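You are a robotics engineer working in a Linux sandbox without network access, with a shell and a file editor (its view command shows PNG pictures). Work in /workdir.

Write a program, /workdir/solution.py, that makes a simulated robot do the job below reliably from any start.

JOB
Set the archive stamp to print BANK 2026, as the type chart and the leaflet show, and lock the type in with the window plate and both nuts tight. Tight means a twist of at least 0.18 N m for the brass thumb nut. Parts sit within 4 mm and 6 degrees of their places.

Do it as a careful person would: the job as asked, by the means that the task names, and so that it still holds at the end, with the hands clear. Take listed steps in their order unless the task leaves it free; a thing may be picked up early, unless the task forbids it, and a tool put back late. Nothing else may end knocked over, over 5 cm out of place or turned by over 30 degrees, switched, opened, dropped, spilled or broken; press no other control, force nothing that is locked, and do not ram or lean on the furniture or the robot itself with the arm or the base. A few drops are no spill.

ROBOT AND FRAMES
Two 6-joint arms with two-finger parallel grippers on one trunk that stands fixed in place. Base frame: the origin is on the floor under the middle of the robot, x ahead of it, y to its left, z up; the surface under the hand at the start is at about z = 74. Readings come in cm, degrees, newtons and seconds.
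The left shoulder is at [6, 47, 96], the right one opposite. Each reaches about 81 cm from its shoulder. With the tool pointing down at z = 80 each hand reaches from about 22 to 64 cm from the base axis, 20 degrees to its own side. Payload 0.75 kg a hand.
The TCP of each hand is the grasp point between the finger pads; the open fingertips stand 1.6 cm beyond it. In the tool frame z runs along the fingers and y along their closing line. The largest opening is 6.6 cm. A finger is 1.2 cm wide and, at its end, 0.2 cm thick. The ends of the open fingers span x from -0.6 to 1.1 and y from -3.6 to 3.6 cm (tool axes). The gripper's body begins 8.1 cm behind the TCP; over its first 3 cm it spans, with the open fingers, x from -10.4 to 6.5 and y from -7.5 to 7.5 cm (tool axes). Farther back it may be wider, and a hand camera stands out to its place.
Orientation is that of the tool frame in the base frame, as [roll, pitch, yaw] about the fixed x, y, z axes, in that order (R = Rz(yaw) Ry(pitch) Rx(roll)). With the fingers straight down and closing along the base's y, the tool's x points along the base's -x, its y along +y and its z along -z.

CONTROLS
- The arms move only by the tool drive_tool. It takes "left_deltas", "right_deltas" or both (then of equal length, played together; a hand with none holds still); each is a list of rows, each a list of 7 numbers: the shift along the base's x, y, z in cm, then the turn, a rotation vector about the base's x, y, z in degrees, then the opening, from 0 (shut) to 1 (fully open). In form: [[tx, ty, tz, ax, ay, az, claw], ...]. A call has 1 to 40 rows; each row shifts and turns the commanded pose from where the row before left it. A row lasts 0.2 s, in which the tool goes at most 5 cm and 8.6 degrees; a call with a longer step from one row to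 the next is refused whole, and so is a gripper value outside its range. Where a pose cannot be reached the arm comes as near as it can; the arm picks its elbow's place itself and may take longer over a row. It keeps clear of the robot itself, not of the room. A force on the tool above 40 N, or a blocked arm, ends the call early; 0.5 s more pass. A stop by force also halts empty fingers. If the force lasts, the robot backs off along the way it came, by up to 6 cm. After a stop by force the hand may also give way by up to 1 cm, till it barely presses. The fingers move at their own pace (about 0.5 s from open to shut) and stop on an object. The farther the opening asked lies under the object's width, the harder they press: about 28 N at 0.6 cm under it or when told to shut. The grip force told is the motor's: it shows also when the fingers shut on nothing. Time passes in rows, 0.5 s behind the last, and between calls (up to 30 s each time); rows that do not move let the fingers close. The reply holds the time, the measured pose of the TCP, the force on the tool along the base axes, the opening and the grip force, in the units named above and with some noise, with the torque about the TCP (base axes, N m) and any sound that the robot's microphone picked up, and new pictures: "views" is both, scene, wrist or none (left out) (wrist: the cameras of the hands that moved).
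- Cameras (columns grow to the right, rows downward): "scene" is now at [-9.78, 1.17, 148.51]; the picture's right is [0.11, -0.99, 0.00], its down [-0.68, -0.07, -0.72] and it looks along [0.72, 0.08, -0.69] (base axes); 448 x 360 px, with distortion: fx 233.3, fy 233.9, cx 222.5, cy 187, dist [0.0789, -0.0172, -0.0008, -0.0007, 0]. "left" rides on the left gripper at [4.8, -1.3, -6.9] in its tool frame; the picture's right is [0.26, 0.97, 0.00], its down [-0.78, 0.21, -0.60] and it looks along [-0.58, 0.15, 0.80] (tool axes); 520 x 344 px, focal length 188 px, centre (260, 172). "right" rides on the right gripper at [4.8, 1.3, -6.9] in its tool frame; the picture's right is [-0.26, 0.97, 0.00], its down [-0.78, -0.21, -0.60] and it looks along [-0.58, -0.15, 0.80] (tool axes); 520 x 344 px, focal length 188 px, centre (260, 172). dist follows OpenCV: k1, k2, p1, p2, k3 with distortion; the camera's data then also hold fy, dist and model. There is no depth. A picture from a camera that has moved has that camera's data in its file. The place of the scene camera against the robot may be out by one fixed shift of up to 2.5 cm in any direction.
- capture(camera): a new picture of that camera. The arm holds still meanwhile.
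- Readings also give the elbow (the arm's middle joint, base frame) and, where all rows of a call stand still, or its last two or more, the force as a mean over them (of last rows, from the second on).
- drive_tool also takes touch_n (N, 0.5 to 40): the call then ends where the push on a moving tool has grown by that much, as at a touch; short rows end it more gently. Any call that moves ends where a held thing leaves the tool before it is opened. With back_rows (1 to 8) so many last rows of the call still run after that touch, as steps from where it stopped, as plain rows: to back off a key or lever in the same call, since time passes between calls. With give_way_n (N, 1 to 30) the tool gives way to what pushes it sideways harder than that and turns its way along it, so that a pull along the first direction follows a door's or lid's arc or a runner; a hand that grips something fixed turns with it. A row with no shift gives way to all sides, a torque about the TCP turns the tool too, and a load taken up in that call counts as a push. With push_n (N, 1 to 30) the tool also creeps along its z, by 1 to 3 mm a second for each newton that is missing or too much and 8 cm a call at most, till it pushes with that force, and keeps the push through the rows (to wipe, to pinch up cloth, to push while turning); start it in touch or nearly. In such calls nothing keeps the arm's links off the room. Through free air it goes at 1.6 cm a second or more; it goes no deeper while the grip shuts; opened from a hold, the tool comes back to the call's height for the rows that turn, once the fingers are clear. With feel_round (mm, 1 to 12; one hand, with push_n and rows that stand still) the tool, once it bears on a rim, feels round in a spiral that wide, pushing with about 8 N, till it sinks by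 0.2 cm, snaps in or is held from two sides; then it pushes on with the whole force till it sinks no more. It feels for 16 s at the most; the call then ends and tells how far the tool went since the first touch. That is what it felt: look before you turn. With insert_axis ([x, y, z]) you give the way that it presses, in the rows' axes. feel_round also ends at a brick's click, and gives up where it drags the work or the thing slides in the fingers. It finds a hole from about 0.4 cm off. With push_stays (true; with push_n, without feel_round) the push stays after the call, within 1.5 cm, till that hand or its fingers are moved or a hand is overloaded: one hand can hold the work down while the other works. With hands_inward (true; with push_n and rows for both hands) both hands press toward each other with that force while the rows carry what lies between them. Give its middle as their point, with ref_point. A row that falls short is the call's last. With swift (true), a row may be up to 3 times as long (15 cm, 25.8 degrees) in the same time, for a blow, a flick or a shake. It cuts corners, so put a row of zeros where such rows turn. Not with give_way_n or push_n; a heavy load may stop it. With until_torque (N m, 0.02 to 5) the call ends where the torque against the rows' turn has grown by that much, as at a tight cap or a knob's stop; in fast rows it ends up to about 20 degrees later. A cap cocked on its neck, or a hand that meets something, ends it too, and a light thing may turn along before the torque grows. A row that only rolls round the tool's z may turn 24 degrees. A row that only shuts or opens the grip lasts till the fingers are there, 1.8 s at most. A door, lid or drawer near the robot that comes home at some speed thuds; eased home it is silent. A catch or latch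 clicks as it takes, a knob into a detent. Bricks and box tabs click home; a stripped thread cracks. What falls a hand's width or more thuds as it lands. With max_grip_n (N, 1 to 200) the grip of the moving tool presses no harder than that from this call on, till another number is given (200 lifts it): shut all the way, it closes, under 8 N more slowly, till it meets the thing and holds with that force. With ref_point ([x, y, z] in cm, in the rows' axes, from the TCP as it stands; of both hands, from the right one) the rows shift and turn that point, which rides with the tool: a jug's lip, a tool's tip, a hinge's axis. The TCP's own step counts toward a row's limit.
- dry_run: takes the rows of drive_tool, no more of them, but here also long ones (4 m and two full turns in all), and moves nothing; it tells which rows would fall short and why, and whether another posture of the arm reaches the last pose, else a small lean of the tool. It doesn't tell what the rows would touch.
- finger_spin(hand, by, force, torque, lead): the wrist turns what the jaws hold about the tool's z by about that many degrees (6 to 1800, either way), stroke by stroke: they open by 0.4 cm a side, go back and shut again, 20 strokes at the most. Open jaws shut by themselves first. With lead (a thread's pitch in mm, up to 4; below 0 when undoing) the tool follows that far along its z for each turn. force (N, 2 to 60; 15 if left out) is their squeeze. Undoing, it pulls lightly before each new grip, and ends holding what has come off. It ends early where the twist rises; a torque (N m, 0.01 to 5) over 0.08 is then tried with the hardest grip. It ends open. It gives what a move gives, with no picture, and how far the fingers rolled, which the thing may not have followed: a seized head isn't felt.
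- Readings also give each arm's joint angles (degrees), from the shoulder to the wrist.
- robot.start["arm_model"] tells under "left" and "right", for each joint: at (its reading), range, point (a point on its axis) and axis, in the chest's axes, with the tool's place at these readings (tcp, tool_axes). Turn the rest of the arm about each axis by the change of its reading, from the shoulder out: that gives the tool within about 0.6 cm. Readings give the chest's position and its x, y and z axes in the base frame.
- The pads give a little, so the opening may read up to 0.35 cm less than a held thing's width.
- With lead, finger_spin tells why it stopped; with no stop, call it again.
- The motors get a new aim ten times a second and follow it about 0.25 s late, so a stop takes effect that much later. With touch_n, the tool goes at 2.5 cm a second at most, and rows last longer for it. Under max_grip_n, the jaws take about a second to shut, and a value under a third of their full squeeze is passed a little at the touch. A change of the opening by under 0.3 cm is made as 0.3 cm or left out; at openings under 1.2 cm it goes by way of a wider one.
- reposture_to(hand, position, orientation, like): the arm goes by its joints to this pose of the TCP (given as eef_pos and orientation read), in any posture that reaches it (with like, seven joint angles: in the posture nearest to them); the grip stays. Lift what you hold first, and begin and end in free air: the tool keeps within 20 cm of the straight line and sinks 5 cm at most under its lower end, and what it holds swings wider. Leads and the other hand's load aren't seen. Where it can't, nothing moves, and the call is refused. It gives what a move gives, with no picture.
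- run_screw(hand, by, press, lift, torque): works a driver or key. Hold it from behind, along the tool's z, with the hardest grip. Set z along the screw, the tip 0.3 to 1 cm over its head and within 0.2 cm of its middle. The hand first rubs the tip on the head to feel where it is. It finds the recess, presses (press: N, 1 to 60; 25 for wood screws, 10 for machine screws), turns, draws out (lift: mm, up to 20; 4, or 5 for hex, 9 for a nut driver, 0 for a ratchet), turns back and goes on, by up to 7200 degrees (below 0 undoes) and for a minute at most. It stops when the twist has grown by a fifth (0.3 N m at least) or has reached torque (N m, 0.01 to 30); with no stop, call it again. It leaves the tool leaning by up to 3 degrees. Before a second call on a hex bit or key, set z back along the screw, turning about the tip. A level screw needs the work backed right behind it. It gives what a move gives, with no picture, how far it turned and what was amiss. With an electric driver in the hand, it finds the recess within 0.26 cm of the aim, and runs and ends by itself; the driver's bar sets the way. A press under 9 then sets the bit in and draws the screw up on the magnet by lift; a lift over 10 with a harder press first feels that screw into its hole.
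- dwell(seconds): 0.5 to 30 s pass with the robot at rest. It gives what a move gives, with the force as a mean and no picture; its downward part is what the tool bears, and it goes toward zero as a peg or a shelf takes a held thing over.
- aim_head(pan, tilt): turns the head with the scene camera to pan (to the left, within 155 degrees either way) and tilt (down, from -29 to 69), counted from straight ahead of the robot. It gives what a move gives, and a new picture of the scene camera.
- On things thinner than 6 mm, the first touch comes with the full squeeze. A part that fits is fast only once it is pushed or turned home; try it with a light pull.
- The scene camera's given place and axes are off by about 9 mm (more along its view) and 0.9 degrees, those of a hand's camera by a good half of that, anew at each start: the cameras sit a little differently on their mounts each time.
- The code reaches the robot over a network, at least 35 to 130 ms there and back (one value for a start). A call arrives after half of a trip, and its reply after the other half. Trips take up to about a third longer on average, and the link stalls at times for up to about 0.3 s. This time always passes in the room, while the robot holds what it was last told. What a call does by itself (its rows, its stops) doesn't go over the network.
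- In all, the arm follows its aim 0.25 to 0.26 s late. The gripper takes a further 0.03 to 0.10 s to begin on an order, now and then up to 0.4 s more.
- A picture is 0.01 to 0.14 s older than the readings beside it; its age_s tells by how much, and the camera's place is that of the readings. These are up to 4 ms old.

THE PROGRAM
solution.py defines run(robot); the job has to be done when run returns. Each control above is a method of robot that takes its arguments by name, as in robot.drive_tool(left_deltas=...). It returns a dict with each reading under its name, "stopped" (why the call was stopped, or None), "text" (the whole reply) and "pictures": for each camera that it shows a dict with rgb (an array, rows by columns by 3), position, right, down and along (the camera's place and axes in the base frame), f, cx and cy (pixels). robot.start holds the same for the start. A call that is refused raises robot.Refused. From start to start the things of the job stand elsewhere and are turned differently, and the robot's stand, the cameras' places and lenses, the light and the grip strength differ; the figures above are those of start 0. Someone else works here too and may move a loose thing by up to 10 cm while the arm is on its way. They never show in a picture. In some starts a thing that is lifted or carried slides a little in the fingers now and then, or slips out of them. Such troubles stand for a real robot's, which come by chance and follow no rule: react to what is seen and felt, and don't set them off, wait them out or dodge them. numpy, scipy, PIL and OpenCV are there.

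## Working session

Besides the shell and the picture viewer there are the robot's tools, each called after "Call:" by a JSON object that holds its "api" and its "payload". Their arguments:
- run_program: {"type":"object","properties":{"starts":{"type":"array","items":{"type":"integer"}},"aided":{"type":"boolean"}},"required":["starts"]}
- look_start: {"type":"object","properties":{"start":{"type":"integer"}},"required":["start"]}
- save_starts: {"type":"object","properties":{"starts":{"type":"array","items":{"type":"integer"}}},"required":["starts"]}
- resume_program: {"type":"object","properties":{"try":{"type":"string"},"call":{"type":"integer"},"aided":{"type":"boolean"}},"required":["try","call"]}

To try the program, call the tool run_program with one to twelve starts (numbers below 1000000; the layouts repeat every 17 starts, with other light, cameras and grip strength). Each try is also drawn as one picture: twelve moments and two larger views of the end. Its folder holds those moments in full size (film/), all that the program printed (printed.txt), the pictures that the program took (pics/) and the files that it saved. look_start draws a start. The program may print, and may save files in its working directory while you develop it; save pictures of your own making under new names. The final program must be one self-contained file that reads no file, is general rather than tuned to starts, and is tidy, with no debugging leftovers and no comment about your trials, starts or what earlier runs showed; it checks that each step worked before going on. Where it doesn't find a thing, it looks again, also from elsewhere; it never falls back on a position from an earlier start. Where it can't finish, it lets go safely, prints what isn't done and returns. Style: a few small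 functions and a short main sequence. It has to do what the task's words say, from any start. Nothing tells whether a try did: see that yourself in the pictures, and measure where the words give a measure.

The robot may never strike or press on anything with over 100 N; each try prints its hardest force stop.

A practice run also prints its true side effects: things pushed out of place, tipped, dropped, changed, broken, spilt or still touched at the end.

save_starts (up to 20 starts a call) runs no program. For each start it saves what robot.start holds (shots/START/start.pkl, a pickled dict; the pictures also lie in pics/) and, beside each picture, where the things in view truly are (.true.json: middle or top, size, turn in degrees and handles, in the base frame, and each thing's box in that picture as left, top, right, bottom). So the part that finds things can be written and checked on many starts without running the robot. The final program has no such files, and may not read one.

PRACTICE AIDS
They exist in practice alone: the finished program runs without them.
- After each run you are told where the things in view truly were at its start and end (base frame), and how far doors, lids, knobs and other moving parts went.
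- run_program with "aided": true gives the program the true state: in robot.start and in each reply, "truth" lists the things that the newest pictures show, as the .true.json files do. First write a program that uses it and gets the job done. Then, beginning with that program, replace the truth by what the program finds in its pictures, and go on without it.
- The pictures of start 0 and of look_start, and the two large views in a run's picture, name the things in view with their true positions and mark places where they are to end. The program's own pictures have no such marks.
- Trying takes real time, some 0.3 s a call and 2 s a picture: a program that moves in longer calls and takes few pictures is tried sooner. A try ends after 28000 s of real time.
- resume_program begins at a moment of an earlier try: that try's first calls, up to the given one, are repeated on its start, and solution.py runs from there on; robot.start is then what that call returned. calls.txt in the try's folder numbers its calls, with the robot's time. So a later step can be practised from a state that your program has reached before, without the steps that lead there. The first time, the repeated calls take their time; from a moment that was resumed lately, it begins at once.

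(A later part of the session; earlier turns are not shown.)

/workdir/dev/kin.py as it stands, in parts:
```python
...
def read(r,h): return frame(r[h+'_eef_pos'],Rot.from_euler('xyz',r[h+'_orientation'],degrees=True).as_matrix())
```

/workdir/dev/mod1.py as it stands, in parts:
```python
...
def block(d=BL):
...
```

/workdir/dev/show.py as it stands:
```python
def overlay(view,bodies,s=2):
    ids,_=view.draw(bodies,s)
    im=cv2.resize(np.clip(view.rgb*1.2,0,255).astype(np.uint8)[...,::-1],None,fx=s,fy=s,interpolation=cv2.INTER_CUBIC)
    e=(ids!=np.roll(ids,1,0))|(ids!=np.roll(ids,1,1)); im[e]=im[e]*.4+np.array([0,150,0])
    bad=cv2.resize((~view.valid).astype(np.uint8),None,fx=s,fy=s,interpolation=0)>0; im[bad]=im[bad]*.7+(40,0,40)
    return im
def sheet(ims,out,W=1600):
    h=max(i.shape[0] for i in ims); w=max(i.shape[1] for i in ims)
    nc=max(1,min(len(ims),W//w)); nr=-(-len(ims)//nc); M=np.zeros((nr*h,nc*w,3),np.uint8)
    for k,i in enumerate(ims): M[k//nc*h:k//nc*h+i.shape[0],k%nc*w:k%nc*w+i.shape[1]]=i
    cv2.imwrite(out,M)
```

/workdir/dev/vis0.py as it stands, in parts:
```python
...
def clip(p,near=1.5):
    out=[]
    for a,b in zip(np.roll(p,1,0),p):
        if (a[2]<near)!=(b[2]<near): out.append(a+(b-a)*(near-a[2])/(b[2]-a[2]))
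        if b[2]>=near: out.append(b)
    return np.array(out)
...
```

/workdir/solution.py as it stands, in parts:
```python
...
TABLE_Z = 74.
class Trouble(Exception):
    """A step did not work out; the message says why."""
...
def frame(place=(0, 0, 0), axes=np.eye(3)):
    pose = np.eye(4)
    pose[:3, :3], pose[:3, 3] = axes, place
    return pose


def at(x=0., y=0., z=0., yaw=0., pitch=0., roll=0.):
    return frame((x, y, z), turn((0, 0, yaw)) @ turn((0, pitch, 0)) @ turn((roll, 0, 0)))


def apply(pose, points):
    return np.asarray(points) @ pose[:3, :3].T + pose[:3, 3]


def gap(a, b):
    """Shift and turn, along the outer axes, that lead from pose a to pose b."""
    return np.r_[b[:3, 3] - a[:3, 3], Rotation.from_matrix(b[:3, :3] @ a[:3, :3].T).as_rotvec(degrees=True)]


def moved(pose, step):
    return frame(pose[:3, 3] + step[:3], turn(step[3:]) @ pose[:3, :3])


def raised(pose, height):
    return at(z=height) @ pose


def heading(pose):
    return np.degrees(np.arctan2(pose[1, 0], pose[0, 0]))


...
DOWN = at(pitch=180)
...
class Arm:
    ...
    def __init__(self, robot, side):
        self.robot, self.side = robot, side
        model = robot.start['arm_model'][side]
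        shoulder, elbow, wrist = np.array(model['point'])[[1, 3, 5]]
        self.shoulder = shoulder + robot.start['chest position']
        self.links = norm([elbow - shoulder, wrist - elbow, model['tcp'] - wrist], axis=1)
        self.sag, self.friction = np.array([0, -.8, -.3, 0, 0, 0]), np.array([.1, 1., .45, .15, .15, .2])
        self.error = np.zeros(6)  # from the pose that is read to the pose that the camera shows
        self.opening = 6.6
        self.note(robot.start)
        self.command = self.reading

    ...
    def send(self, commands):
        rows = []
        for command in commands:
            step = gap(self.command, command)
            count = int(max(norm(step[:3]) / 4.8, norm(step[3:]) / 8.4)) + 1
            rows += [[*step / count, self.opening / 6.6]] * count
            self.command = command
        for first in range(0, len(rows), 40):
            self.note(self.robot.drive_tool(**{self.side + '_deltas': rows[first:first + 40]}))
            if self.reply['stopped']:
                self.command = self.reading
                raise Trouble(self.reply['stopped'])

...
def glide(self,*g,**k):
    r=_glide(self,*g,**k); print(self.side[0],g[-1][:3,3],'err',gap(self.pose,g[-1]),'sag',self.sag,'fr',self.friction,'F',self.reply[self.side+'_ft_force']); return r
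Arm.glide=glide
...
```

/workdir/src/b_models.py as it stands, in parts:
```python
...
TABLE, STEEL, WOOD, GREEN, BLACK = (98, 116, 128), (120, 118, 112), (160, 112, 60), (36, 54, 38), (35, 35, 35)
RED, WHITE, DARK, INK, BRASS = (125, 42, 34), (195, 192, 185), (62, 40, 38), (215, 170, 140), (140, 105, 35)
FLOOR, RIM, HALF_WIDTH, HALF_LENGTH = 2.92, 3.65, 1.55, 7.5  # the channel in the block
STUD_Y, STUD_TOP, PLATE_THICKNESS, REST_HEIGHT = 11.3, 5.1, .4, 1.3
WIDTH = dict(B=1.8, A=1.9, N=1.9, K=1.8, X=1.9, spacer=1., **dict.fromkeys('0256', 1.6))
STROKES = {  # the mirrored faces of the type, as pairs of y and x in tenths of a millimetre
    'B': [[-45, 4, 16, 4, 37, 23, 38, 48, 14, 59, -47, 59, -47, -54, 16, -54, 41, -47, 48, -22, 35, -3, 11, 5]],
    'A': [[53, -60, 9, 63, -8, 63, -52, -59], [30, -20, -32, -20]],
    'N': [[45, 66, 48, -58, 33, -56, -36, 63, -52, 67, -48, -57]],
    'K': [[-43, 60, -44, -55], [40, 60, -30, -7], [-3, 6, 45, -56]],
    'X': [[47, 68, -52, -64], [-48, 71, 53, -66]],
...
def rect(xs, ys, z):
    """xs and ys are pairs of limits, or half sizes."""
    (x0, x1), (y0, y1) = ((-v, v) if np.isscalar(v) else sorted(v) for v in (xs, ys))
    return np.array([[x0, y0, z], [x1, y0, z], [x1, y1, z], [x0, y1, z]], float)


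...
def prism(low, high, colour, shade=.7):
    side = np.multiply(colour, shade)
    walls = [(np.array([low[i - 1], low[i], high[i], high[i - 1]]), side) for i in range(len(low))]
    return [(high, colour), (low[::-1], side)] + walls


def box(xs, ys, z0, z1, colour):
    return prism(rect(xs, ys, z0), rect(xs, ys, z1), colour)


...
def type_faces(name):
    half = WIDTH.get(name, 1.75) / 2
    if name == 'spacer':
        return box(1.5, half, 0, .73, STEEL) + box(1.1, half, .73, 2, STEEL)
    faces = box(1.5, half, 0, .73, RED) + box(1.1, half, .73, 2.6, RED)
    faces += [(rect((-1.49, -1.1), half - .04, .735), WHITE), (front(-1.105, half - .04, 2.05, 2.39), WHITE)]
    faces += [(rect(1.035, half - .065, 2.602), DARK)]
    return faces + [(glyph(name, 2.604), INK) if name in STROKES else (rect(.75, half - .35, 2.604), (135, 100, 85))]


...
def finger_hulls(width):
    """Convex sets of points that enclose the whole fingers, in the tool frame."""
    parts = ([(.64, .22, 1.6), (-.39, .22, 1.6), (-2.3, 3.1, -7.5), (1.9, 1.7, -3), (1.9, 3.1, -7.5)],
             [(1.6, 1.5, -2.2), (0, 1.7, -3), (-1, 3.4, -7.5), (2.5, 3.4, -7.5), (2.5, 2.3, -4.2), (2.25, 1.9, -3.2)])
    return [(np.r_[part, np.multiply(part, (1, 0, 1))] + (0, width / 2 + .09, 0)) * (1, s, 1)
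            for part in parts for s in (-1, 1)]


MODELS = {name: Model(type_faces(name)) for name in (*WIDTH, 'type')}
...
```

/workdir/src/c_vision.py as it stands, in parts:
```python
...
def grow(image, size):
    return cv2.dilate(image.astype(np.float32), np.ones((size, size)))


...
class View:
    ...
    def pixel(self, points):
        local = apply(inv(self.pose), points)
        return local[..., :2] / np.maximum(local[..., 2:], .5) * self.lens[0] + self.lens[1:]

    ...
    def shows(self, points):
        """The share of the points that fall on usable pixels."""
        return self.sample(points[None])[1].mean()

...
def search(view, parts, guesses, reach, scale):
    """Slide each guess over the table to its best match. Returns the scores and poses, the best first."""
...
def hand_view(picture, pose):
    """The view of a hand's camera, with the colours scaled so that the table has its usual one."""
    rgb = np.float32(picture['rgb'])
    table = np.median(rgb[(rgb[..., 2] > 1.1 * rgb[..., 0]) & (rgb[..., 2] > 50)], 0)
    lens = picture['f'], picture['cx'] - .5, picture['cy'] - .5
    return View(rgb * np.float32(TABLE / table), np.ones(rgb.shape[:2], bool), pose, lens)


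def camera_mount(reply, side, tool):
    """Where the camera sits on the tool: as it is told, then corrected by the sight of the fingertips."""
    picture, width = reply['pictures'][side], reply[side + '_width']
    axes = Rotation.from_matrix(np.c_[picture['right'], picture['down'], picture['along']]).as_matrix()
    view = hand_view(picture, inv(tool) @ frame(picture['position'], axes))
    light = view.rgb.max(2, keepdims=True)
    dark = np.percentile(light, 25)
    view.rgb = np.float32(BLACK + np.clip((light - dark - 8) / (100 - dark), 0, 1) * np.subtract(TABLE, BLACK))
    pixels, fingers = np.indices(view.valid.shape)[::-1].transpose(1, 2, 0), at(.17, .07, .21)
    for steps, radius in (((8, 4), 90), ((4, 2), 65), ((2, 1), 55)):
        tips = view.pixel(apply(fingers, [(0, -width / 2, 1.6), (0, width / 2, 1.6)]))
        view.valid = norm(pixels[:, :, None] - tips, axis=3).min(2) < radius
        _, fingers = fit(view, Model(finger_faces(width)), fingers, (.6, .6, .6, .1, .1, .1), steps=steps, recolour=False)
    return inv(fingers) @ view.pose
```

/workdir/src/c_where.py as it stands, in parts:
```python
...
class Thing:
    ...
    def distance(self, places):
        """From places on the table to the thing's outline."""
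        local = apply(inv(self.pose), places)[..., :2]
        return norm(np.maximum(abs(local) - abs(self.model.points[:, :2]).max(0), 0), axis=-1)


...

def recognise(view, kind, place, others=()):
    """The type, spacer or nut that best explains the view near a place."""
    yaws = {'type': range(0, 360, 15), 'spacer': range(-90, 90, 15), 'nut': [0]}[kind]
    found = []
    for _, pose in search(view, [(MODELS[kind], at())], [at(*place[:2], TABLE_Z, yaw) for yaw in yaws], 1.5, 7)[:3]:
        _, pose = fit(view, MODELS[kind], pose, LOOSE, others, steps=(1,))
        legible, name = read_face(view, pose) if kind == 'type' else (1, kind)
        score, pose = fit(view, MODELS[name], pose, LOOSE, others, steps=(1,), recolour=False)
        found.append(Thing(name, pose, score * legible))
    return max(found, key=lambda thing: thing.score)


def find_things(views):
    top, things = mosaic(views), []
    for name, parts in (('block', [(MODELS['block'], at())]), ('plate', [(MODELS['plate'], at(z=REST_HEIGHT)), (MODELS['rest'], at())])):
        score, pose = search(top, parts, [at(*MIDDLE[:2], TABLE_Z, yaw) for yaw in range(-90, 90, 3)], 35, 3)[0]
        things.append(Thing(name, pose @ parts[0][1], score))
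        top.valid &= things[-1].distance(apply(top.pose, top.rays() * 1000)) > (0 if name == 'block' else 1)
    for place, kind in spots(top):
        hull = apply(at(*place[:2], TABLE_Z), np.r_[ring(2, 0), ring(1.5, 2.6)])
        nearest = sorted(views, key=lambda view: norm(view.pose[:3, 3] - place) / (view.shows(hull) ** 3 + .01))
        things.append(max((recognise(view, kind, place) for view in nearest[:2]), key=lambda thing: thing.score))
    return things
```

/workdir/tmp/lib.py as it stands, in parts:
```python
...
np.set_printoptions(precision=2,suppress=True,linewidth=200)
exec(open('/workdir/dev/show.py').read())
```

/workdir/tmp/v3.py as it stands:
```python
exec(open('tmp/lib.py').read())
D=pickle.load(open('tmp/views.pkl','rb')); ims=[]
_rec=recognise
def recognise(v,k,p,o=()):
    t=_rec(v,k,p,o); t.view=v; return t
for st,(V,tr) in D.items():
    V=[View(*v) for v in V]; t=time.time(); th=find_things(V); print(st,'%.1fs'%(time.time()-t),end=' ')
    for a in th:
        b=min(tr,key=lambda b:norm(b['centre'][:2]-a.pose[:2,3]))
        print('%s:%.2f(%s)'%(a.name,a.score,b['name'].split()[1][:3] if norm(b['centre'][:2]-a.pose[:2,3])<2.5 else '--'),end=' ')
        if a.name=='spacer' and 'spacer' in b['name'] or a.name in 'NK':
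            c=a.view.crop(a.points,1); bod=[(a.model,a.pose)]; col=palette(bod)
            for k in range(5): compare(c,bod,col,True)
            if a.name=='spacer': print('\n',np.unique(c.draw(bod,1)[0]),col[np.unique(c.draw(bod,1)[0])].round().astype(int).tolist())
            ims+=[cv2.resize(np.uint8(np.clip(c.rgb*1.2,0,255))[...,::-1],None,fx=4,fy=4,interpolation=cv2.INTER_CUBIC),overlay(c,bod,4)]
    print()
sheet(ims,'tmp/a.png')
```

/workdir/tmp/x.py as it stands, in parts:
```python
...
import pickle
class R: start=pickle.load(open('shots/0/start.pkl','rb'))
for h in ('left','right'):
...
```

View /workdir/tmp/a.png

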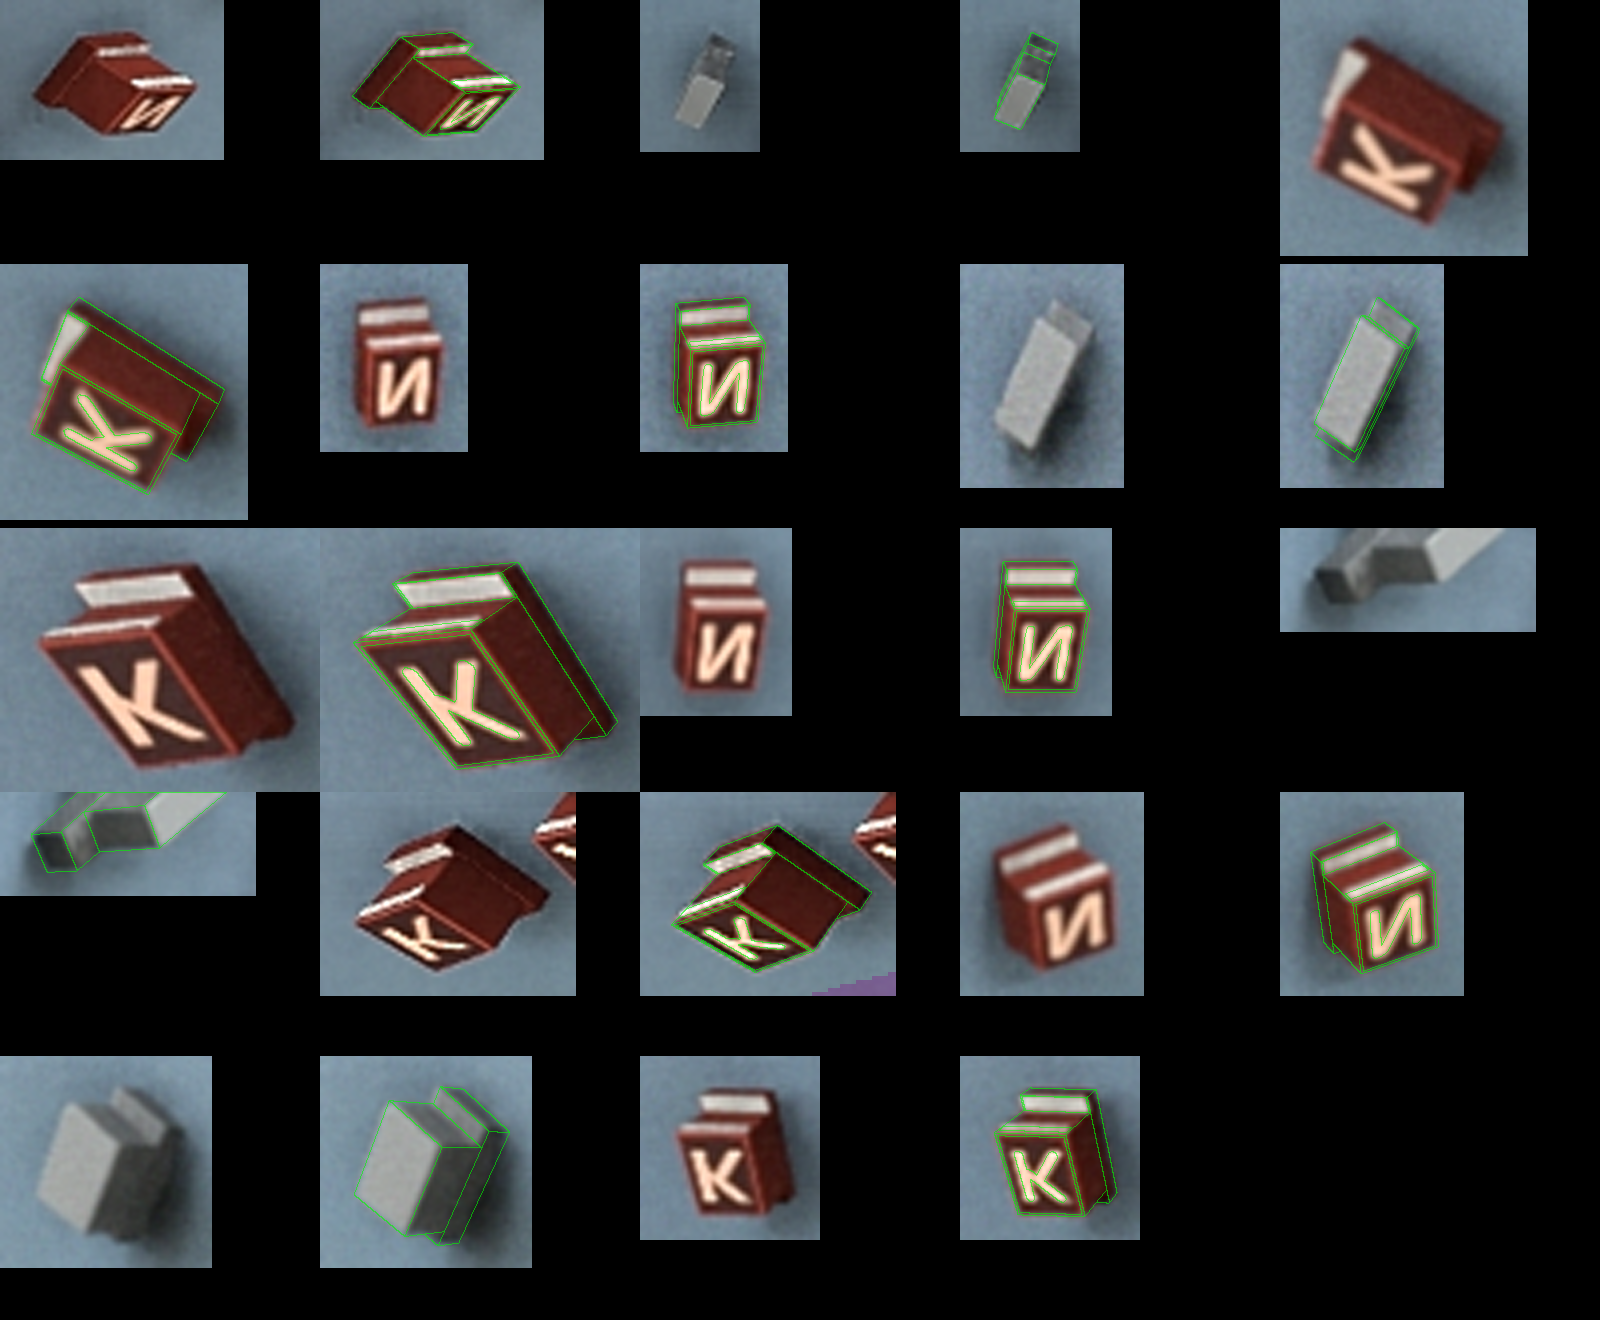

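```bash
cd /workdir && python - <<'E'
import pickle
S=pickle.load(open('shots/0/start.pkl','rb')); print(S['arm_model']['left']['range'])
s=open('src/b_models.py').read()
s=s.replace('''def box(xs, ys, z0, z1, colour):
    return prism(rect(xs, ys, z0), rect(xs, ys, z1), colour)''','''def box(xs, ys, z0, z1, colour, shade=.7):
    return prism(rect(xs, ys, z0), rect(xs, ys, z1), colour, shade)''')
s=s.replace("box(1.5, half, 0, .73, STEEL) + box(1.1, half, .73, 2, STEEL)","box(1.5, half, 0, .73, (104, 106, 106), .55) + box(1.1, half, .73, 2, (140, 142, 141), .53)")
s=s.replace("box(1.5, half, 0, .73, RED) + box(1.1, half, .73, 2.6, RED)","box(1.5, half, 0, .73, RED, .5) + box(1.1, half, .73, 2.6, RED, .62)")
open('src/b_models.py','w').write(s)
s=open('src/c_vision.py').read()
s=s[:s.index('def camera_mount')]+'''def told_camera(picture):
    axes = Rotation.from_matrix(np.c_[picture['right'], picture['down'], picture['along']])
    return frame(picture['position'], axes.as_matrix())


def true_mount(picture, told_mount, width):
    """Where a camera sits on its tool, judged by where it shows the fingertips."""
    view = hand_view(picture, told_mount)
'''+s[s.index("    light = view.rgb.max"):]
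open('src/c_vision.py','w').write(s)
s=open('src/c_where.py').read()
s=s.replace("(0 if name == 'block' else 1)","(0 if name == 'block' else 1.5)")
s=s.replace("found.append(Thing(name, pose, score * legible))","found.append(Thing(name, pose, score * legible * view.shows(apply(pose, MODELS[name].points)) ** .5))")
open('src/c_where.py','w').write(s)
E
cat > src/d_arm.py <<'E'


# ---------------------------------------------------------------- the arms

TRAVEL_Z = TABLE_Z + 11  # at this height of the TCP, hand and load pass over everything


class Arm:
    """One arm with its camera. Its joints are soft and stick, so each is led by its sag and by its friction."""

    def __init__(self, robot, side):
        self.robot, self.side = robot, side
        model, picture = robot.start['arm_model'][side], robot.start['pictures'][side]
        shoulder, elbow, wrist = np.array(model['point'])[[1, 3, 5]]
        self.shoulder = shoulder + robot.start['chest position']
        self.links = norm([elbow - shoulder, wrist - elbow, model['tcp'] - wrist], axis=1)
        self.sag, self.friction = np.array([0, -.6, -.5, 0, 0, 0]), np.array([.1, 1.1, .45, .15, .18, .2])
        self.error = np.zeros(6)  # from the pose that is read to the pose that the camera shows
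        self.load, self.hold = None, None  # the thing in the fingers, and its pose in the tool frame
        self.note(robot.start)
        self.command, self.opening = self.reading, min(self.width, 6.6)
        self.told_mount = inv(self.reading) @ told_camera(picture)
        self.mount = true_mount(picture, self.told_mount, self.width)

    def note(self, reply):
        self.reply, self.width = reply, reply[self.side + '_width']
        self.reading = at(*reply[self.side + '_eef_pos'], *reply[self.side + '_orientation'][::-1])

    @property
    def pose(self):
        return moved(self.reading, self.error)

    def look(self):
        picture = self.robot.capture(camera=self.side)['pictures'][self.side]
        self.reading = told_camera(picture) @ inv(self.told_mount)
        view = hand_view(picture, self.pose @ self.mount)
        fingers = np.zeros(view.valid.shape, np.uint8)
        for hull in finger_hulls(self.width):
            cv2.fillConvexPoly(fingers, cv2.convexHull(np.int32(view.pixel(apply(self.pose, hull)).round())), 1)
        view.valid = grow(fingers, 5) == 0
        return view

    def align(self, view, seen, true):
        """Correct the poses of the hand and its view, so that what was seen at one pose lies at the other."""
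        self.error = gap(self.reading, true @ inv(seen) @ self.pose)
        view.pose = self.pose @ self.mount

    def stretch(self, pose):
        return norm(apply(pose, (0, 0, -self.links[2])) - self.shoulder)

    def joints(self, pose):
        upper, fore, hand = self.links
        x, y, z = apply(pose, (0, 0, -hand)) - self.shoulder
        span = np.clip(self.stretch(pose), 5, upper + fore - .1)
        yaw, slope = np.degrees([np.arctan2(y, x), np.arctan2(-z, np.hypot(x, y))])
        rise, fall = (np.degrees(np.arccos((a * a + span * span - b * b) / (2 * a * span)))
                      for a, b in ((upper, fore), (fore, upper)))
        wrist = inv(at(yaw=yaw, pitch=slope + fall)) @ pose @ at(pitch=-90)
        return np.r_[yaw, slope - rise, rise + fall, Rotation.from_matrix(wrist[:3, :3]).as_euler('XYX', degrees=True)]

    def tool(self, q):
        upper, fore, hand = self.links
        return (at(*self.shoulder, q[0], q[1]) @ at(upper, pitch=q[2]) @ at(fore, roll=q[3])
                @ at(pitch=q[4], roll=q[5]) @ at(hand, pitch=90))

    def reaches(self, pose, limit=59.3):
        pose = moved(pose, -self.error)
        if not 18 < self.stretch(pose) < limit:
            return False
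        swivel, bend, roll = self.joints(pose)[3:]
        return abs(swivel) < 110 and 22 < bend < 108 and abs(roll) < 160

    def send(self, commands, **options):
        rows = []
        for command in commands:
            step = gap(self.command, command)
            count = int(max(norm(step[:3]) / 4.8, norm(step[3:]) / 8.4)) + 1
            rows += [[*step / count, self.opening / 6.6]] * count
            self.command = command
        for first in range(0, len(rows), 40):
            self.note(self.robot.drive_tool(**{self.side + '_deltas': rows[first:first + 40]}, **options))
            if self.reply['stopped']:
                self.command = self.reading
                raise Trouble(self.reply['stopped'])

    def glide(self, *goals, pace=3.):
        """Go through the goals on straight lines. Returns the last joint angles and the side each was led from."""
        q = self.joints(self.reading)
        side = np.clip((self.joints(self.command) - q - self.sag) / self.friction, -1, 1)
        commands = []
        for goal in goals:
            first, goal = q, moved(goal, -self.error)
            start, last = self.tool(first), self.joints(goal)
            count = 3 + int(max(norm(goal[:3, 3] - start[:3, 3]) / pace, abs(last - first)[3:].max() / 7) * 1.3)
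            for share in (1 - np.cos(np.linspace(0, np.pi, count + 1)[1:])) / 2:
                way = self.tool(first + share * (last - first))
                way[:3, 3] = start[:3, 3] + share * (goal[:3, 3] - start[:3, 3])
                before, q = q, self.joints(way)
                side = np.clip(side + (q - before) / .08, -1, 1)
                commands.append(self.tool(q + self.sag + side * self.friction))
        self.send(commands)
        return q, side

    def move(self, *goals, within=.3, tries=4):
        """Go through free air, and correct till the hand is that near to the last goal."""
        for _ in range(tries):
            before = self.joints(self.reading)
            q, side = self.glide(*goals)
            short = np.clip(q - self.joints(self.reading), -1, 1)
            far = abs(q - before).max() > 8
            self.sag = np.clip(self.sag + short * (.8 if far else .45), -4, 4)
            self.friction = np.clip(self.friction + short * side * (.03 if far else .1), (.08, .8, .3, .1, .1, .1), 1.6)
            goals = goals[-1:]
            if norm(gap(self.pose, goals[0]) * (1, 1, .5, .1, .1, .1)) < within:
                return

    def travel(self, goal, within=.6):
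        """Go up, over and down."""
        corners = [raised(pose, TRAVEL_Z - pose[2, 3]) for pose in (self.pose, goal) if pose[2, 3] < TRAVEL_Z - .5]
        self.move(*corners, goal, within=within)

    def park(self):
        place = at(self.shoulder[0] + 26, self.shoulder[1], TRAVEL_Z + 6) @ DOWN
        if norm(gap(self.pose, place)[:3]) > 5:
            self.travel(place, within=5)

    def relax(self):
        """Stop pressing on anything."""
        self.send([self.tool(self.joints(self.reading) + self.sag)] * 2)

    def grip(self, opening):
        self.opening = opening
        self.send([self.command] * 3)
E
cat > src/e_bench.py <<'E'


# ---------------------------------------------------------------- keeping track of the things

SEEN = .45  # the least score of a match that counts


def upright(pose, z):
    return at(*pose[:2, 3], z, heading(pose))


def viewpoint(arm, x, y, height):
    """The most nearly upright pose of the hand from which its camera sees that place on the table."""
    bearing = np.degrees(np.arctan2(y - arm.shoulder[1], x - arm.shoulder[0]))
    poses = [at(x, y, TABLE_Z, bearing, -tilt) @ at(yaw=-bearing) @ at(2, 0, height) @ DOWN for tilt in range(0, 45, 3)]
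    return next((pose for pose in poses if arm.reaches(pose, 58.5)), poses[-1])


class Bench:
    """Both arms, the block with the parts that are mounted on it, and the loose things."""

    def __init__(self, robot):
        self.left, self.right = Arm(robot, 'left'), Arm(robot, 'right')
        self.block, self.mounted, self.loose, self.surveys = None, [], [], 0

    def use(self, arm):
        (self.right if arm is self.left else self.left).park()
        return arm

    def bodies(self, but=None):
        return [(thing.model, thing.pose) for thing in (self.block, *self.mounted) if thing is not but]

    def survey(self):
        """Look over the whole table, each time from other places."""
        aside, views = (0, 3, -3)[self.surveys % 3], []
        self.surveys += 1
        for arm, lanes in ((self.right, (-3, -22)), (self.left, (41, 18))):
            self.use(arm)
            for y, way in zip(lanes, (1, -1)):
                for x in (25, 34, 43, 52, 61)[::way]:
                    arm.travel(viewpoint(arm, x - abs(aside), y + aside, 14 + aside / 2), within=1.5)
                    views.append(arm.look())
        block, *things = find_things(views)
        self.loose = [thing for thing in things if thing.score > (.35 if thing.name == 'plate' else SEEN)]
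        for thing in self.loose:
            thing.pose = upright(thing.pose, TABLE_Z + REST_HEIGHT * (thing.name == 'plate'))
        if self.block is None:
            self.measure_block(block)

    def measure_block(self, block):
        self.left.travel(viewpoint(self.left, *block.pose[:2, 3], 14))
        view = self.left.look()
        _, pose = search(view, [(block.model, at())], [block.pose @ at(yaw=yaw) for yaw in range(-8, 9, 2)], 3, 4)[0]
        score, pose = fit(view, block.model, pose, (1, 1, 1, 2, 2, 3), steps=(4, 2, 1))
        if score < SEEN:
            raise Trouble('the stamp block was not found')
        self.block = Thing('block', upright(pose, TABLE_Z))
        self.left.align(view, pose, self.block.pose)

    def sight_block(self, arm, steps=(2, 1)):
        """Take a picture, and correct the hand's pose by the block in it."""
        view = arm.look()
        others = self.bodies(self.block) + ([(arm.load.model, arm.pose @ arm.hold)] if arm.load else [])
        score, pose = fit(view, self.block.model, self.block.pose, (.6, .6, .6, 1, 1, 1.5), others, steps)
        if score < SEEN:
            raise Trouble('the stamp block is not in sight')
        arm.align(view, pose, self.block.pose)
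        return view

    def sight_load(self, arm, view=None):
        """Measure how the thing sits in the fingers."""
        view, thing = view or arm.look(), arm.load
        across = abs(arm.hold[1, :3])
        slack = np.r_[.3 - .25 * across, 1 + 3 * across]
        score, pose = fit(view, thing.model, arm.pose @ arm.hold, slack, self.bodies())
        if score < SEEN or arm.width < .5:
            raise Trouble(f'{thing.name} is not in the fingers as it should be')
        arm.hold = inv(arm.pose) @ pose

    def sight(self, arm, thing, anew=False):
        """Take a picture of a loose thing; correct its place, and the height and lean of the hand."""
        view, z = arm.look(), thing.pose[2, 3]
        if anew and thing.name != 'plate':
            match = recognise(view, 'type' if thing.name in STROKES else thing.name, thing.pose[:3, 3])
            if match.name != thing.name or match.score < SEEN:
                raise Trouble(f'{thing.name} is no longer where it was')
            thing.pose = upright(match.pose, z)
        others = [(MODELS['rest'], raised(thing.pose, -REST_HEIGHT))] if thing.name == 'plate' else []
        score, pose = fit(view, thing.model, thing.pose, (1, 1, .4, 1.5, 1.5, 6), others, (8, 4, 2, 1) if others else (2, 1))
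        if score < SEEN:
            raise Trouble(f'{thing.name} is no longer where it was')
        thing.pose = upright(pose, z)
        arm.align(view, pose, thing.pose)

    def find(self, name, arm):
        matches = [thing for thing in self.loose if thing.name == name]
        if not matches:
            raise Trouble(f'{name} was not found')
        return min(matches, key=lambda thing: -thing.score if name == 'spacer' else norm(thing.pose[:3, 3] - arm.shoulder))
E
cat > src/f_handle.py <<'E'


# ---------------------------------------------------------------- taking things and putting them down

def grip_pose(thing, yaw, tilt=0):
    """A pose of the tool, in the frame of the thing, that holds it. At yaw 0 the fingers close along its y."""
    pad_height = {'nut': .95, 'plate': .3, 'spacer': 1.75}.get(thing.name, 1.9)
    return at(z=pad_height, yaw=yaw, pitch=tilt) @ at(z=1) @ DOWN


def span(thing, grip):
    """How wide the thing is between the fingers."""
    if thing.name in WIDTH:
        return 2.2 if abs(grip[0, 1]) > .7 else WIDTH[thing.name]
    return 2.6 if thing.name == 'nut' else 4.6


def hand_outline(opening):
    """Points on the outside of the fingers, the gripper's body and the camera, in the tool frame."""
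    edges = [((x0, s * (opening / 2 + .3), 1.6), (x1, s * (opening / 2 + 1.8), -3)) for s in (-1, 1) for x0, x1 in ((-.4, -1.3), (.65, 1.9))]
    edges += [((x, -7.5, -8.1), (x, 7.5, -8.1)) for x in (-10.4, -5, 2, 6.5)] + [((7.5, -3.5, -6), (7.5, 3.5, -6))]
    return np.concatenate([np.linspace(a, b, 10) for a, b in edges])


def is_free(bench, thing, pose, opening):
    """Whether the hand at that pose keeps clear of the table and of all other things."""
    points = apply(pose, hand_outline(opening))
    others = [other for other in (bench.block, *bench.mounted, *bench.loose) if other is not thing]
    return points[:, 2].min() > TABLE_Z and not any(
        ((other.distance(points) < .3) & (points[:, 2] < other.points[:, 2].max() + .3)).any() for other in others)


def can_take(bench, arm, thing, pose, grip):
    tool = pose @ grip
    return (arm.reaches(tool) and arm.reaches(tool @ at(z=-7), 60) and arm.reaches(raised(tool, 6), 60)
            and is_free(bench, thing, tool, span(thing, grip) + 1.4))


def take(bench, arm, thing, grip):
    def tool():
        """A round thing keeps the heading that the grip was chosen for."""
        return at(*thing.pose[:3, 3], planned if thing.name == 'nut' else heading(thing.pose)) @ grip

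    planned, width = heading(thing.pose), span(thing, grip)
    bench.use(arm).opening = min(width + 1.6, 6.6)
    arm.travel(tool() @ at(z=-7.5))
    bench.sight(arm, thing, anew=True)
    arm.move(tool() @ at(z=-3.5))
    bench.sight(arm, thing)
    arm.move(tool() @ at(z=-2), tool(), within=.15)
    arm.grip(0)
    if not -.5 < arm.width - width < .25:
        raise Trouble(f'the fingers missed {thing.name}')
    bench.loose.remove(thing)
    arm.load, arm.hold = thing, inv(arm.pose) @ thing.pose
    arm.hold[1, 3] = (arm.hold @ grip)[1, 3] * 0
    arm.move(raised(arm.pose, 3.5), within=1)
    bench.sight_load(arm)


def press_down(arm, pose, depth=.5):
    """Lower the load to a pose and on, till something bears it. Returns how far above the pose it stays."""
    for count in (1, 2, 3):
        arm.glide(raised(pose, -depth * count) @ inv(arm.hold), pace=1)
        above = (arm.pose @ arm.hold)[2, 3] - pose[2, 3]
        if above > .3 - depth * count:
            break
    return above


def let_go(arm, room=1.4):
    arm.relax()
    thing, thing.pose = arm.load, arm.pose @ arm.hold
    arm.load = None
    arm.grip(min(arm.width + room, 6.6))
    return thing


def put_down(bench, arm, pose):
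    arm.travel(raised(pose, 1.5) @ inv(arm.hold), within=.4)
    bench.sight_load(arm)
    press_down(arm, pose)
    thing = let_go(arm, 1.8)
    thing.pose = upright(thing.pose, TABLE_Z)
    bench.loose.append(thing)
    arm.move(arm.pose @ at(z=-4), within=1)


def free_poses(bench, thing):
    """Places on the table with room round them, those in front of the block first."""
    places = np.array([(x, y, TABLE_Z) for x in range(27, 61, 2) for y in range(-31, 50, 2)], float)
    room = np.min([other.distance(places) for other in (bench.block, *bench.loose) if other is not thing], 0)
    places = places[room > 4]
    places = places[np.argsort(norm(places[:, :2] - (33, 1), axis=1))[:25]]
    return [at(*place, yaw) for place in places for yaw in sorted(range(-180, 180, 15), key=abs)]


def relay(bench, thing, arm, wanted):
    """Set the thing down at a place from which that arm can take it with one of the wanted grips."""
    yaws = range(0, 360, 15 if thing.name == 'nut' else 90)
    targets = [pose for pose in free_poses(bench, thing) if any(arm.reaches(pose @ grip, 58.5) for grip in wanted)]
    for tilt in sorted(range(-48, 49, 4), key=abs):
        grips = [(helper, grip_pose(thing, yaw, tilt)) for helper in (bench.right, bench.left) for yaw in yaws]
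        for helper, grip in sorted(grips, key=lambda pair: abs(pair[0].joints(thing.pose @ pair[1])[3:] * (2, 0, 1)).sum()):
            if can_take(bench, helper, thing, thing.pose, grip):
                for pose in targets:
                    if can_take(bench, helper, thing, pose, grip):
                        take(bench, helper, thing, grip)
                        return put_down(bench, helper, at(*pose[:3, 3], heading(pose @ grip @ helper.hold)))
    raise Trouble(f'{thing.name} is out of reach')


def fetch(bench, name, arm, yaws):
    """Get the thing upright into that hand, with the tool turned against it by one of the yaws."""
    thing = bench.find(name, arm)
    wanted = [grip_pose(thing, yaw) for yaw in yaws]
    for _ in range(3):
        for grip in wanted:
            if can_take(bench, arm, thing, thing.pose, grip):
                return take(bench, arm, thing, at(y=.3 * (name == 'spacer')) @ grip)
        relay(bench, thing, arm, wanted)
    raise Trouble(f'{name} could not be brought into reach')
E
cat > src/g_job.py <<'E'


# ---------------------------------------------------------------- the job

ROW = ('B', 'A', 'N', 'K', 'spacer', '2', '0', '2', '6')  # from the right end of the channel


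def set_type(bench, name):
    """Dip the front edge of the foot into the channel, draw it against the wall, straighten up and slide it home."""
    arm, half, depth = bench.left, WIDTH[name] / 2, RIM - FLOOR
    start = sum(WIDTH[thing.name] for thing in bench.mounted) - HALF_LENGTH
    slot = bench.block.pose @ at(1.5 - HALF_WIDTH, start + half, FLOOR)
    aside = min(.4, HALF_LENGTH - start - 2 * half - .2)

    def piece(x, y, z, tilt):
        return slot @ at(x - 1.5, y, z, pitch=-tilt, roll=-2) @ at(1.5)

    fetch(bench, name, arm, [-90])
    arm.travel(piece(.4, .5, 4, 10) @ inv(arm.hold))
    bench.sight_load(arm, bench.sight_block(arm, (8, 4, 2, 1)))
    arm.move(piece(.4, .5, depth + .6, 10) @ inv(arm.hold), within=.2)
    bench.sight_load(arm, bench.sight_block(arm))
    for way in ((.4, aside, depth + .4, 10), (.4, aside, depth - .35, 10), (-.25, aside, depth - .4, 10), (-.25, aside, .1, 0), (0, -.4, .1, 0)):
        arm.glide(piece(*way) @ inv(arm.hold), pace=.5)
    above = press_down(arm, piece(0, -.3, 0, 0))
    bench.sight_load(arm, bench.sight_block(arm))
    thing = let_go(arm)
    arm.move(raised(arm.pose, 4), within=1)
    view = bench.sight_block(arm)
    score, thing.pose = fit(view, thing.model, slot, (.2, .3, .2, 2, 2, 2), bench.bodies())
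    print('SET', name, above, score, gap(slot, thing.pose))
    bench.mounted.append(thing)
E
cat > dev/log.py <<'E'


# ======== DEV ========
import pickle, time, os, builtins, traceback
np.set_printoptions(precision=2,suppress=True,linewidth=250,formatter={'float':'{:.2f}'.format})
exec(open('/workdir/dev/show.py').read()) if False else None
LOG=open('dev.txt','w'); FITS=[]; NPIC=[0]; CALLS=[0]; TRUTH={}; QUIET=[0]
def log(*a): builtins.print(f'[{CALLS[0]}]',*a,file=LOG,flush=True)
def print(*a): builtins.print(*a); log(*a)
class Spy:
    def __init__(s,r): s._r=r; s.start=r.start; s.Refused=r.Refused
    def __getattr__(s,n):
        f=getattr(s._r,n)
        def g(**k):
            r=f(**k); CALLS[0]+=1
            if r.get('truth'): TRUTH['now']=r['truth']
            if r.get('stopped') or n not in ('drive_tool','capture'): log(n,{a:b for a,b in k.items() if 'deltas' not in a},'STOPPED',r.get('stopped'),r['text'][:600].replace('\n',' | '))
            return r
        return g
def wrap(cls,name,after):
    f=getattr(cls,name)
    def g(s,*a,**k):
        r=f(s,*a,**k); after(s,r,*a,**k); return r
    setattr(cls,name,g)
wrap(Arm,'glide',lambda s,r,*g,**k: log(' ',s.side[0],'to',g[-1][:3,3],'off',-gap(s.pose,g[-1]),'w',s.width,'F',s.reply[s.side+'_ft_force']))
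wrap(Arm,'align',lambda s,r,*a: log('   error',s.side[0],s.error))
wrap(Arm,'grip',lambda s,r,o: log('   grip',o,s.width))
def _looked(s,v):
    NPIC[0]+=1; v.n=CALLS[0]
wrap(Arm,'look',_looked)
_fit=fit
def fit(view,model,guess,slack,others=(),*a,**k):
    score,pose=_fit(view,model,guess,slack,others,*a,**k)
    name=[n for n,m in MODELS.items() if m is model]
    if name and hasattr(view,'n') and not QUIET[0]:
        log('   fit',name[0],'%.2f'%score,gap(at(),inv(guess)@pose))
        FITS.append(dict(n=view.n,name=name[0],rgb=np.uint8(np.clip(view.rgb,0,255)),valid=np.packbits(view.valid),pose=view.pose,lens=view.lens,guess=guess,slack=slack,out=pose,score=score,args=(a,k),
                         others=[([n for n,m in MODELS.items() if m is o][0],p) for o,p in others]))
    return score,pose
_recognise=recognise
def recognise(*a,**k):
    QUIET[0]+=1; t=_recognise(*a,**k); QUIET[0]-=1
    log('   recognise',t.name,'%.2f'%t.score,t.pose[:3,3],'%.0f'%heading(t.pose)); return t
_find_things=find_things
def find_things(views):
    pickle.dump([(np.uint8(np.clip(v.rgb,0,255)),v.valid,v.pose,v.lens) for v in views],open(f'survey{CALLS[0]}.pkl','wb'))
    return _find_things(views)
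def checkpoint(bench,tag):
    arms={a.side:{k:v for k,v in vars(a).items() if k not in ('robot','load','reply')} for a in (bench.left,bench.right)}
    pack=lambda L:[(t.name,t.pose,t.score) for t in L]
    pickle.dump(dict(arms=arms,load={a.side:pack([a.load] if a.load else []) for a in (bench.left,bench.right)},block=pack([bench.block]),mounted=pack(bench.mounted),loose=pack(bench.loose),calls=CALLS[0],surveys=bench.surveys),open(f'state_{tag}.pkl','wb'))
    log('CHECKPOINT',tag)
def restore(robot,blob):
    d=pickle.loads(blob); b=Bench.__new__(Bench); un=lambda L:[Thing(*t) for t in L]
    for side,v in d['arms'].items():
        a=Arm.__new__(Arm); vars(a).update(v); a.robot=robot; a.load=(un(d['load'][side])+[None])[0]; setattr(b,side,a)
    b.block=un(d['block'])[0]; b.mounted=un(d['mounted']); b.loose=un(d['loose']); b.surveys=d['surveys']; CALLS[0]=d['calls']
    return b
def finish():
    pickle.dump(FITS,open('fits.pkl','wb')); print('cpu %.0f s, pictures'%time.process_time(),NPIC[0])
E
cat > dev/r1.py <<'E'
def run(robot):
    robot=Spy(robot)
    try:
        bench=Bench(robot); bench.survey(); checkpoint(bench,'0')
        print(' '.join('%s:%.2f'%(t.name,t.score) for t in bench.loose))
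        for k,name in enumerate(ROW[:3]):
            set_type(bench,name); checkpoint(bench,k+1)
    except Exception: print(traceback.format_exc())
    finish()
E
cat > mk.sh <<'E'
#!/bin/bash
# mk.sh [dev main]: build solution.py
cd /workdir
if [ -z "$1" ]; then cat src/*.py > solution.py; else cat src/*.py dev/log.py "$@" > solution.py; fi
python -m py_compile solution.py
E
chmod +x mk.sh; ./mk.sh dev/r1.py; python tmp/v3.py | grep -v '^ \['
```

```text
[[-175.0, 175.0], [-104.0, 70.0], [0.0, 0.0], [2.0, 178.0], [-175.0, 175.0], [-105.0, 126.0], [-175.0, 175.0]]
1 5.0s block:0.40(blo) plate:0.56(pla) spacer:0.25(--) spacer:0.05(--) spacer:0.20(--) 2:0.82(two) N:0.84(n) spacer:0.32(--) 5:0.82(fiv) B:0.86(b) spacer:0.75(spa) 
0:0.79(nou) spacer:0.28(--) spacer:0.35(--) nut:0.81(thu) spacer:0.41(--) 2:0.78(two) A:0.80(a) nut:0.89(thu) 6:0.81(six) X:0.80(x) K:0.77(k) 
2 4.7s block:0.46(blo) plate:0.53(pla) spacer:0.07(--) spacer:0.38(--) 2:0.82(two) N:0.82(n) 5:0.85(fiv) spacer:0.73(spa) 
B:0.85(b) spacer:0.33(--) 0:0.86(nou) spacer:0.31(--) spacer:0.39(--) A:0.83(a) nut:0.86(thu) nut:0.89(thu) 6:0.87(six) X:0.82(x) 2:0.81(two) K:0.86(k) spacer:0.09(--) 
6 4.6s block:0.45(blo) plate:0.53(pla) 2:0.84(two) spacer:0.31(--) spacer:0.33(--) N:0.83(n) 5:0.86(fiv) 0:0.85(nou) B:0.83(b) spacer:0.77(spa) 
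spacer:0.33(--) spacer:0.40(--) spacer:0.36(--) A:0.88(a) nut:0.86(thu) 2:0.83(two) 6:0.80(six) nut:0.92(thu) X:0.84(x) K:0.81(k) spacer:0.35(--) spacer:0.13(--) 
9 4.7s block:0.48(blo) plate:0.51(pla) nut:0.21(--) spacer:0.30(--) spacer:0.30(--) N:0.84(n) 5:0.85(fiv) B:0.84(b) 2:0.85(two) 0:0.82(nou) spacer:0.40(--) nut:0.28(--) spacer:0.32(--) spacer:0.21(--) spacer:0.77(spa) 
2:0.11(a) spacer:0.35(--) 2:0.82(two) nut:0.86(thu) 6:0.85(six) nut:0.87(thu) X:0.83(x) K:0.82(k) spacer:0.08(--) 
```

Call:
{"api": "run_program", "payload": {"starts": [1,2], "aided": true}}

```text
start 1: the program ran to its end; ended at 153 s after 117 calls; force stops 0; side effects: none; picture: runs/008_start1/film.png
truly, at the start (base frame, cm): letter b type middle [47.7, 35.8, 75.3], turned -91.0 degrees; letter a type middle [33.2, -3.8, 75.3], turned -100.0 degrees; letter n type middle [48.7, 46.7, 75.3], turned -67.0 degrees; letter k type middle [56.9, -23.4, 75.3], turned -55.0 degrees; type spacer middle [44.8, 31.9, 75.0], turned -102.0 degrees; figure two type middle [55.4, -3.1, 75.3], turned -77.0 degrees; figure nought type middle [37.2, 25.3, 75.3], turned -75.0 degrees; figure two type middle [42.4, 47.1, 75.3], turned -81.0 degrees; figure six type middle [41.2, -12.6, 75.3], turned -79.0 degrees; window plate middle [56.0, 35.7, 75.5], turned -89.0 degrees; brass thumb nut middle [60.6, 1.9, 74.5], turned 121.0 degrees; brass thumb nut middle [57.7, -12.1, 74.5], turned 94.0 degrees; figure five type middle [43.0, 36.5, 75.3], turned -86.0 degrees; plate rest middle [56.0, 35.7, 74.6], turned -89.0 degrees; stamp block middle [45.0, 10.0, 76.6], turned -90.0 degrees; letter x type middle [49.0, -16.5, 75.3], turned -97.0 degrees
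truly, at the end (base frame, cm): letter b type middle [45.0, 3.3, 78.3], turned -90.0 degrees; letter a type middle [45.0, 5.2, 78.3], turned -90.0 degrees; letter n type middle [45.0, 7.0, 78.3], turned -90.0 degrees; letter k type middle [56.9, -23.4, 75.3], turned -55.0 degrees; type spacer middle [44.8, 31.9, 75.0], turned -102.0 degrees; figure two type middle [55.4, -3.1, 75.3], turned -77.0 degrees; figure nought type middle [37.2, 25.3, 75.3], turned -75.0 degrees; figure two type middle [42.4, 47.1, 75.3], turned -81.0 degrees; figure six type middle [41.2, -12.6, 75.3], turned -79.0 degrees; window plate middle [56.0, 35.7, 75.5], turned -89.0 degrees; brass thumb nut middle [60.6, 1.9, 74.5], turned 121.0 degrees; brass thumb nut middle [57.7, -12.1, 74.5], turned 94.0 degrees; stamp block middle [45.0, 9.9, 76.6], turned -90.0 degrees; letter x type middle [49.0, -16.5, 75.3], turned -97.0 degrees; figure five type middle [43.0, 36.5, 75.3], turned -86.0 degrees; plate rest middle [56.0, 35.7, 74.6], turned -89.0 degrees
plate:0.59 2:0.84 N:0.88 5:0.80 B:0.80 spacer:0.79 0:0.82 nut:0.82 2:0.83 A:0.83 nut:0.87 6:0.79 X:0.81 K:0.79
SET B -0.05063607356979105 0.9408341 [-0.01 -0.02 -0.36 1.56 0.28 -0.77]
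SET A -0.3277788790596645 0.9159508 [0.06 -0.13 -0.32 1.22 -0.13 0.79]
SET N -0.3541871530060945 0.9310002 [-0.00 -0.22 -0.35 1.65 0.96 0.43]
cpu 11 s, pictures 42

start 2: the program ran to its end; ended at 159 s after 117 calls; force stops 0; side effects: none; picture: runs/008_start2/film.png
truly, at the start (base frame, cm): letter b type middle [37.7, 28.3, 75.3], turned -84.0 degrees; letter a type middle [35.1, -1.1, 75.3], turned -104.0 degrees; letter n type middle [35.6, 38.7, 75.3], turned -67.0 degrees; letter k type middle [54.4, -25.7, 75.3], turned -101.0 degrees; type spacer middle [31.3, 29.4, 75.0], turned -105.0 degrees; figure two type middle [35.2, -17.1, 75.3], turned -87.0 degrees; figure nought type middle [36.8, 20.6, 75.3], turned -120.0 degrees; figure two type middle [50.9, 41.2, 75.3], turned -96.0 degrees; figure six type middle [38.4, -9.1, 75.3], turned -63.0 degrees; window plate middle [57.8, 29.5, 75.5], turned -86.0 degrees; brass thumb nut middle [63.5, -6.5, 74.5], turned 121.0 degrees; brass thumb nut middle [57.4, -7.9, 74.5], turned 121.0 degrees; figure five type middle [43.0, 36.5, 75.3], turned -86.0 degrees; plate rest middle [57.8, 29.5, 74.6], turned -86.0 degrees; stamp block middle [45.0, 10.0, 76.6], turned -90.0 degrees; letter x type middle [49.0, -16.5, 75.3], turned -97.0 degrees
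truly, at the end (base frame, cm): letter b type middle [45.0, 3.3, 78.3], turned -90.0 degrees; letter a type middle [45.1, 5.2, 78.6], turned -90.0 degrees; letter n type middle [44.9, 7.1, 78.3], turned -90.0 degrees; letter k type middle [54.4, -25.7, 75.3], turned -101.0 degrees; type spacer middle [31.3, 29.4, 75.0], turned -105.0 degrees; figure two type middle [35.2, -17.1, 75.3], turned -87.0 degrees; figure nought type middle [36.8, 20.6, 75.3], turned -120.0 degrees; figure six type middle [38.4, -9.1, 75.3], turned -63.0 degrees; window plate middle [57.8, 29.5, 75.5], turned -86.0 degrees; brass thumb nut middle [57.4, -7.9, 74.5], turned 121.0 degrees; stamp block middle [44.9, 9.9, 76.6], turned -90.0 degrees; letter x type middle [49.0, -16.5, 75.3], turned -97.0 degrees; plate rest middle [57.8, 29.5, 74.6], turned -86.0 degrees; figure five type middle [43.0, 36.5, 75.3], turned -86.0 degrees; leaflet middle [78.9, 31.8, 87.3], turned -73.0 degrees; type chart middle [79.6, -14.3, 83.5], turned -90.0 degrees
plate:0.57 2:0.85 N:0.84 5:0.82 spacer:0.78 B:0.85 spacer:0.49 0:0.83 spacer:0.48 A:0.87 nut:0.89 nut:0.90 6:0.85 X:0.86 2:0.86 K:0.83
SET B -0.4517695286076133 0.9212552 [-0.03 -0.01 -0.30 0.60 0.22 -0.01]
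SET A 0.28904521736725997 0.6311813 [-0.27 0.08 0.48 -1.09 10.13 -1.09]
SET N 0.07636049519045685 0.91714555 [-0.03 -0.01 -0.33 0.50 -0.35 -0.30]
cpu 12 s, pictures 42
```

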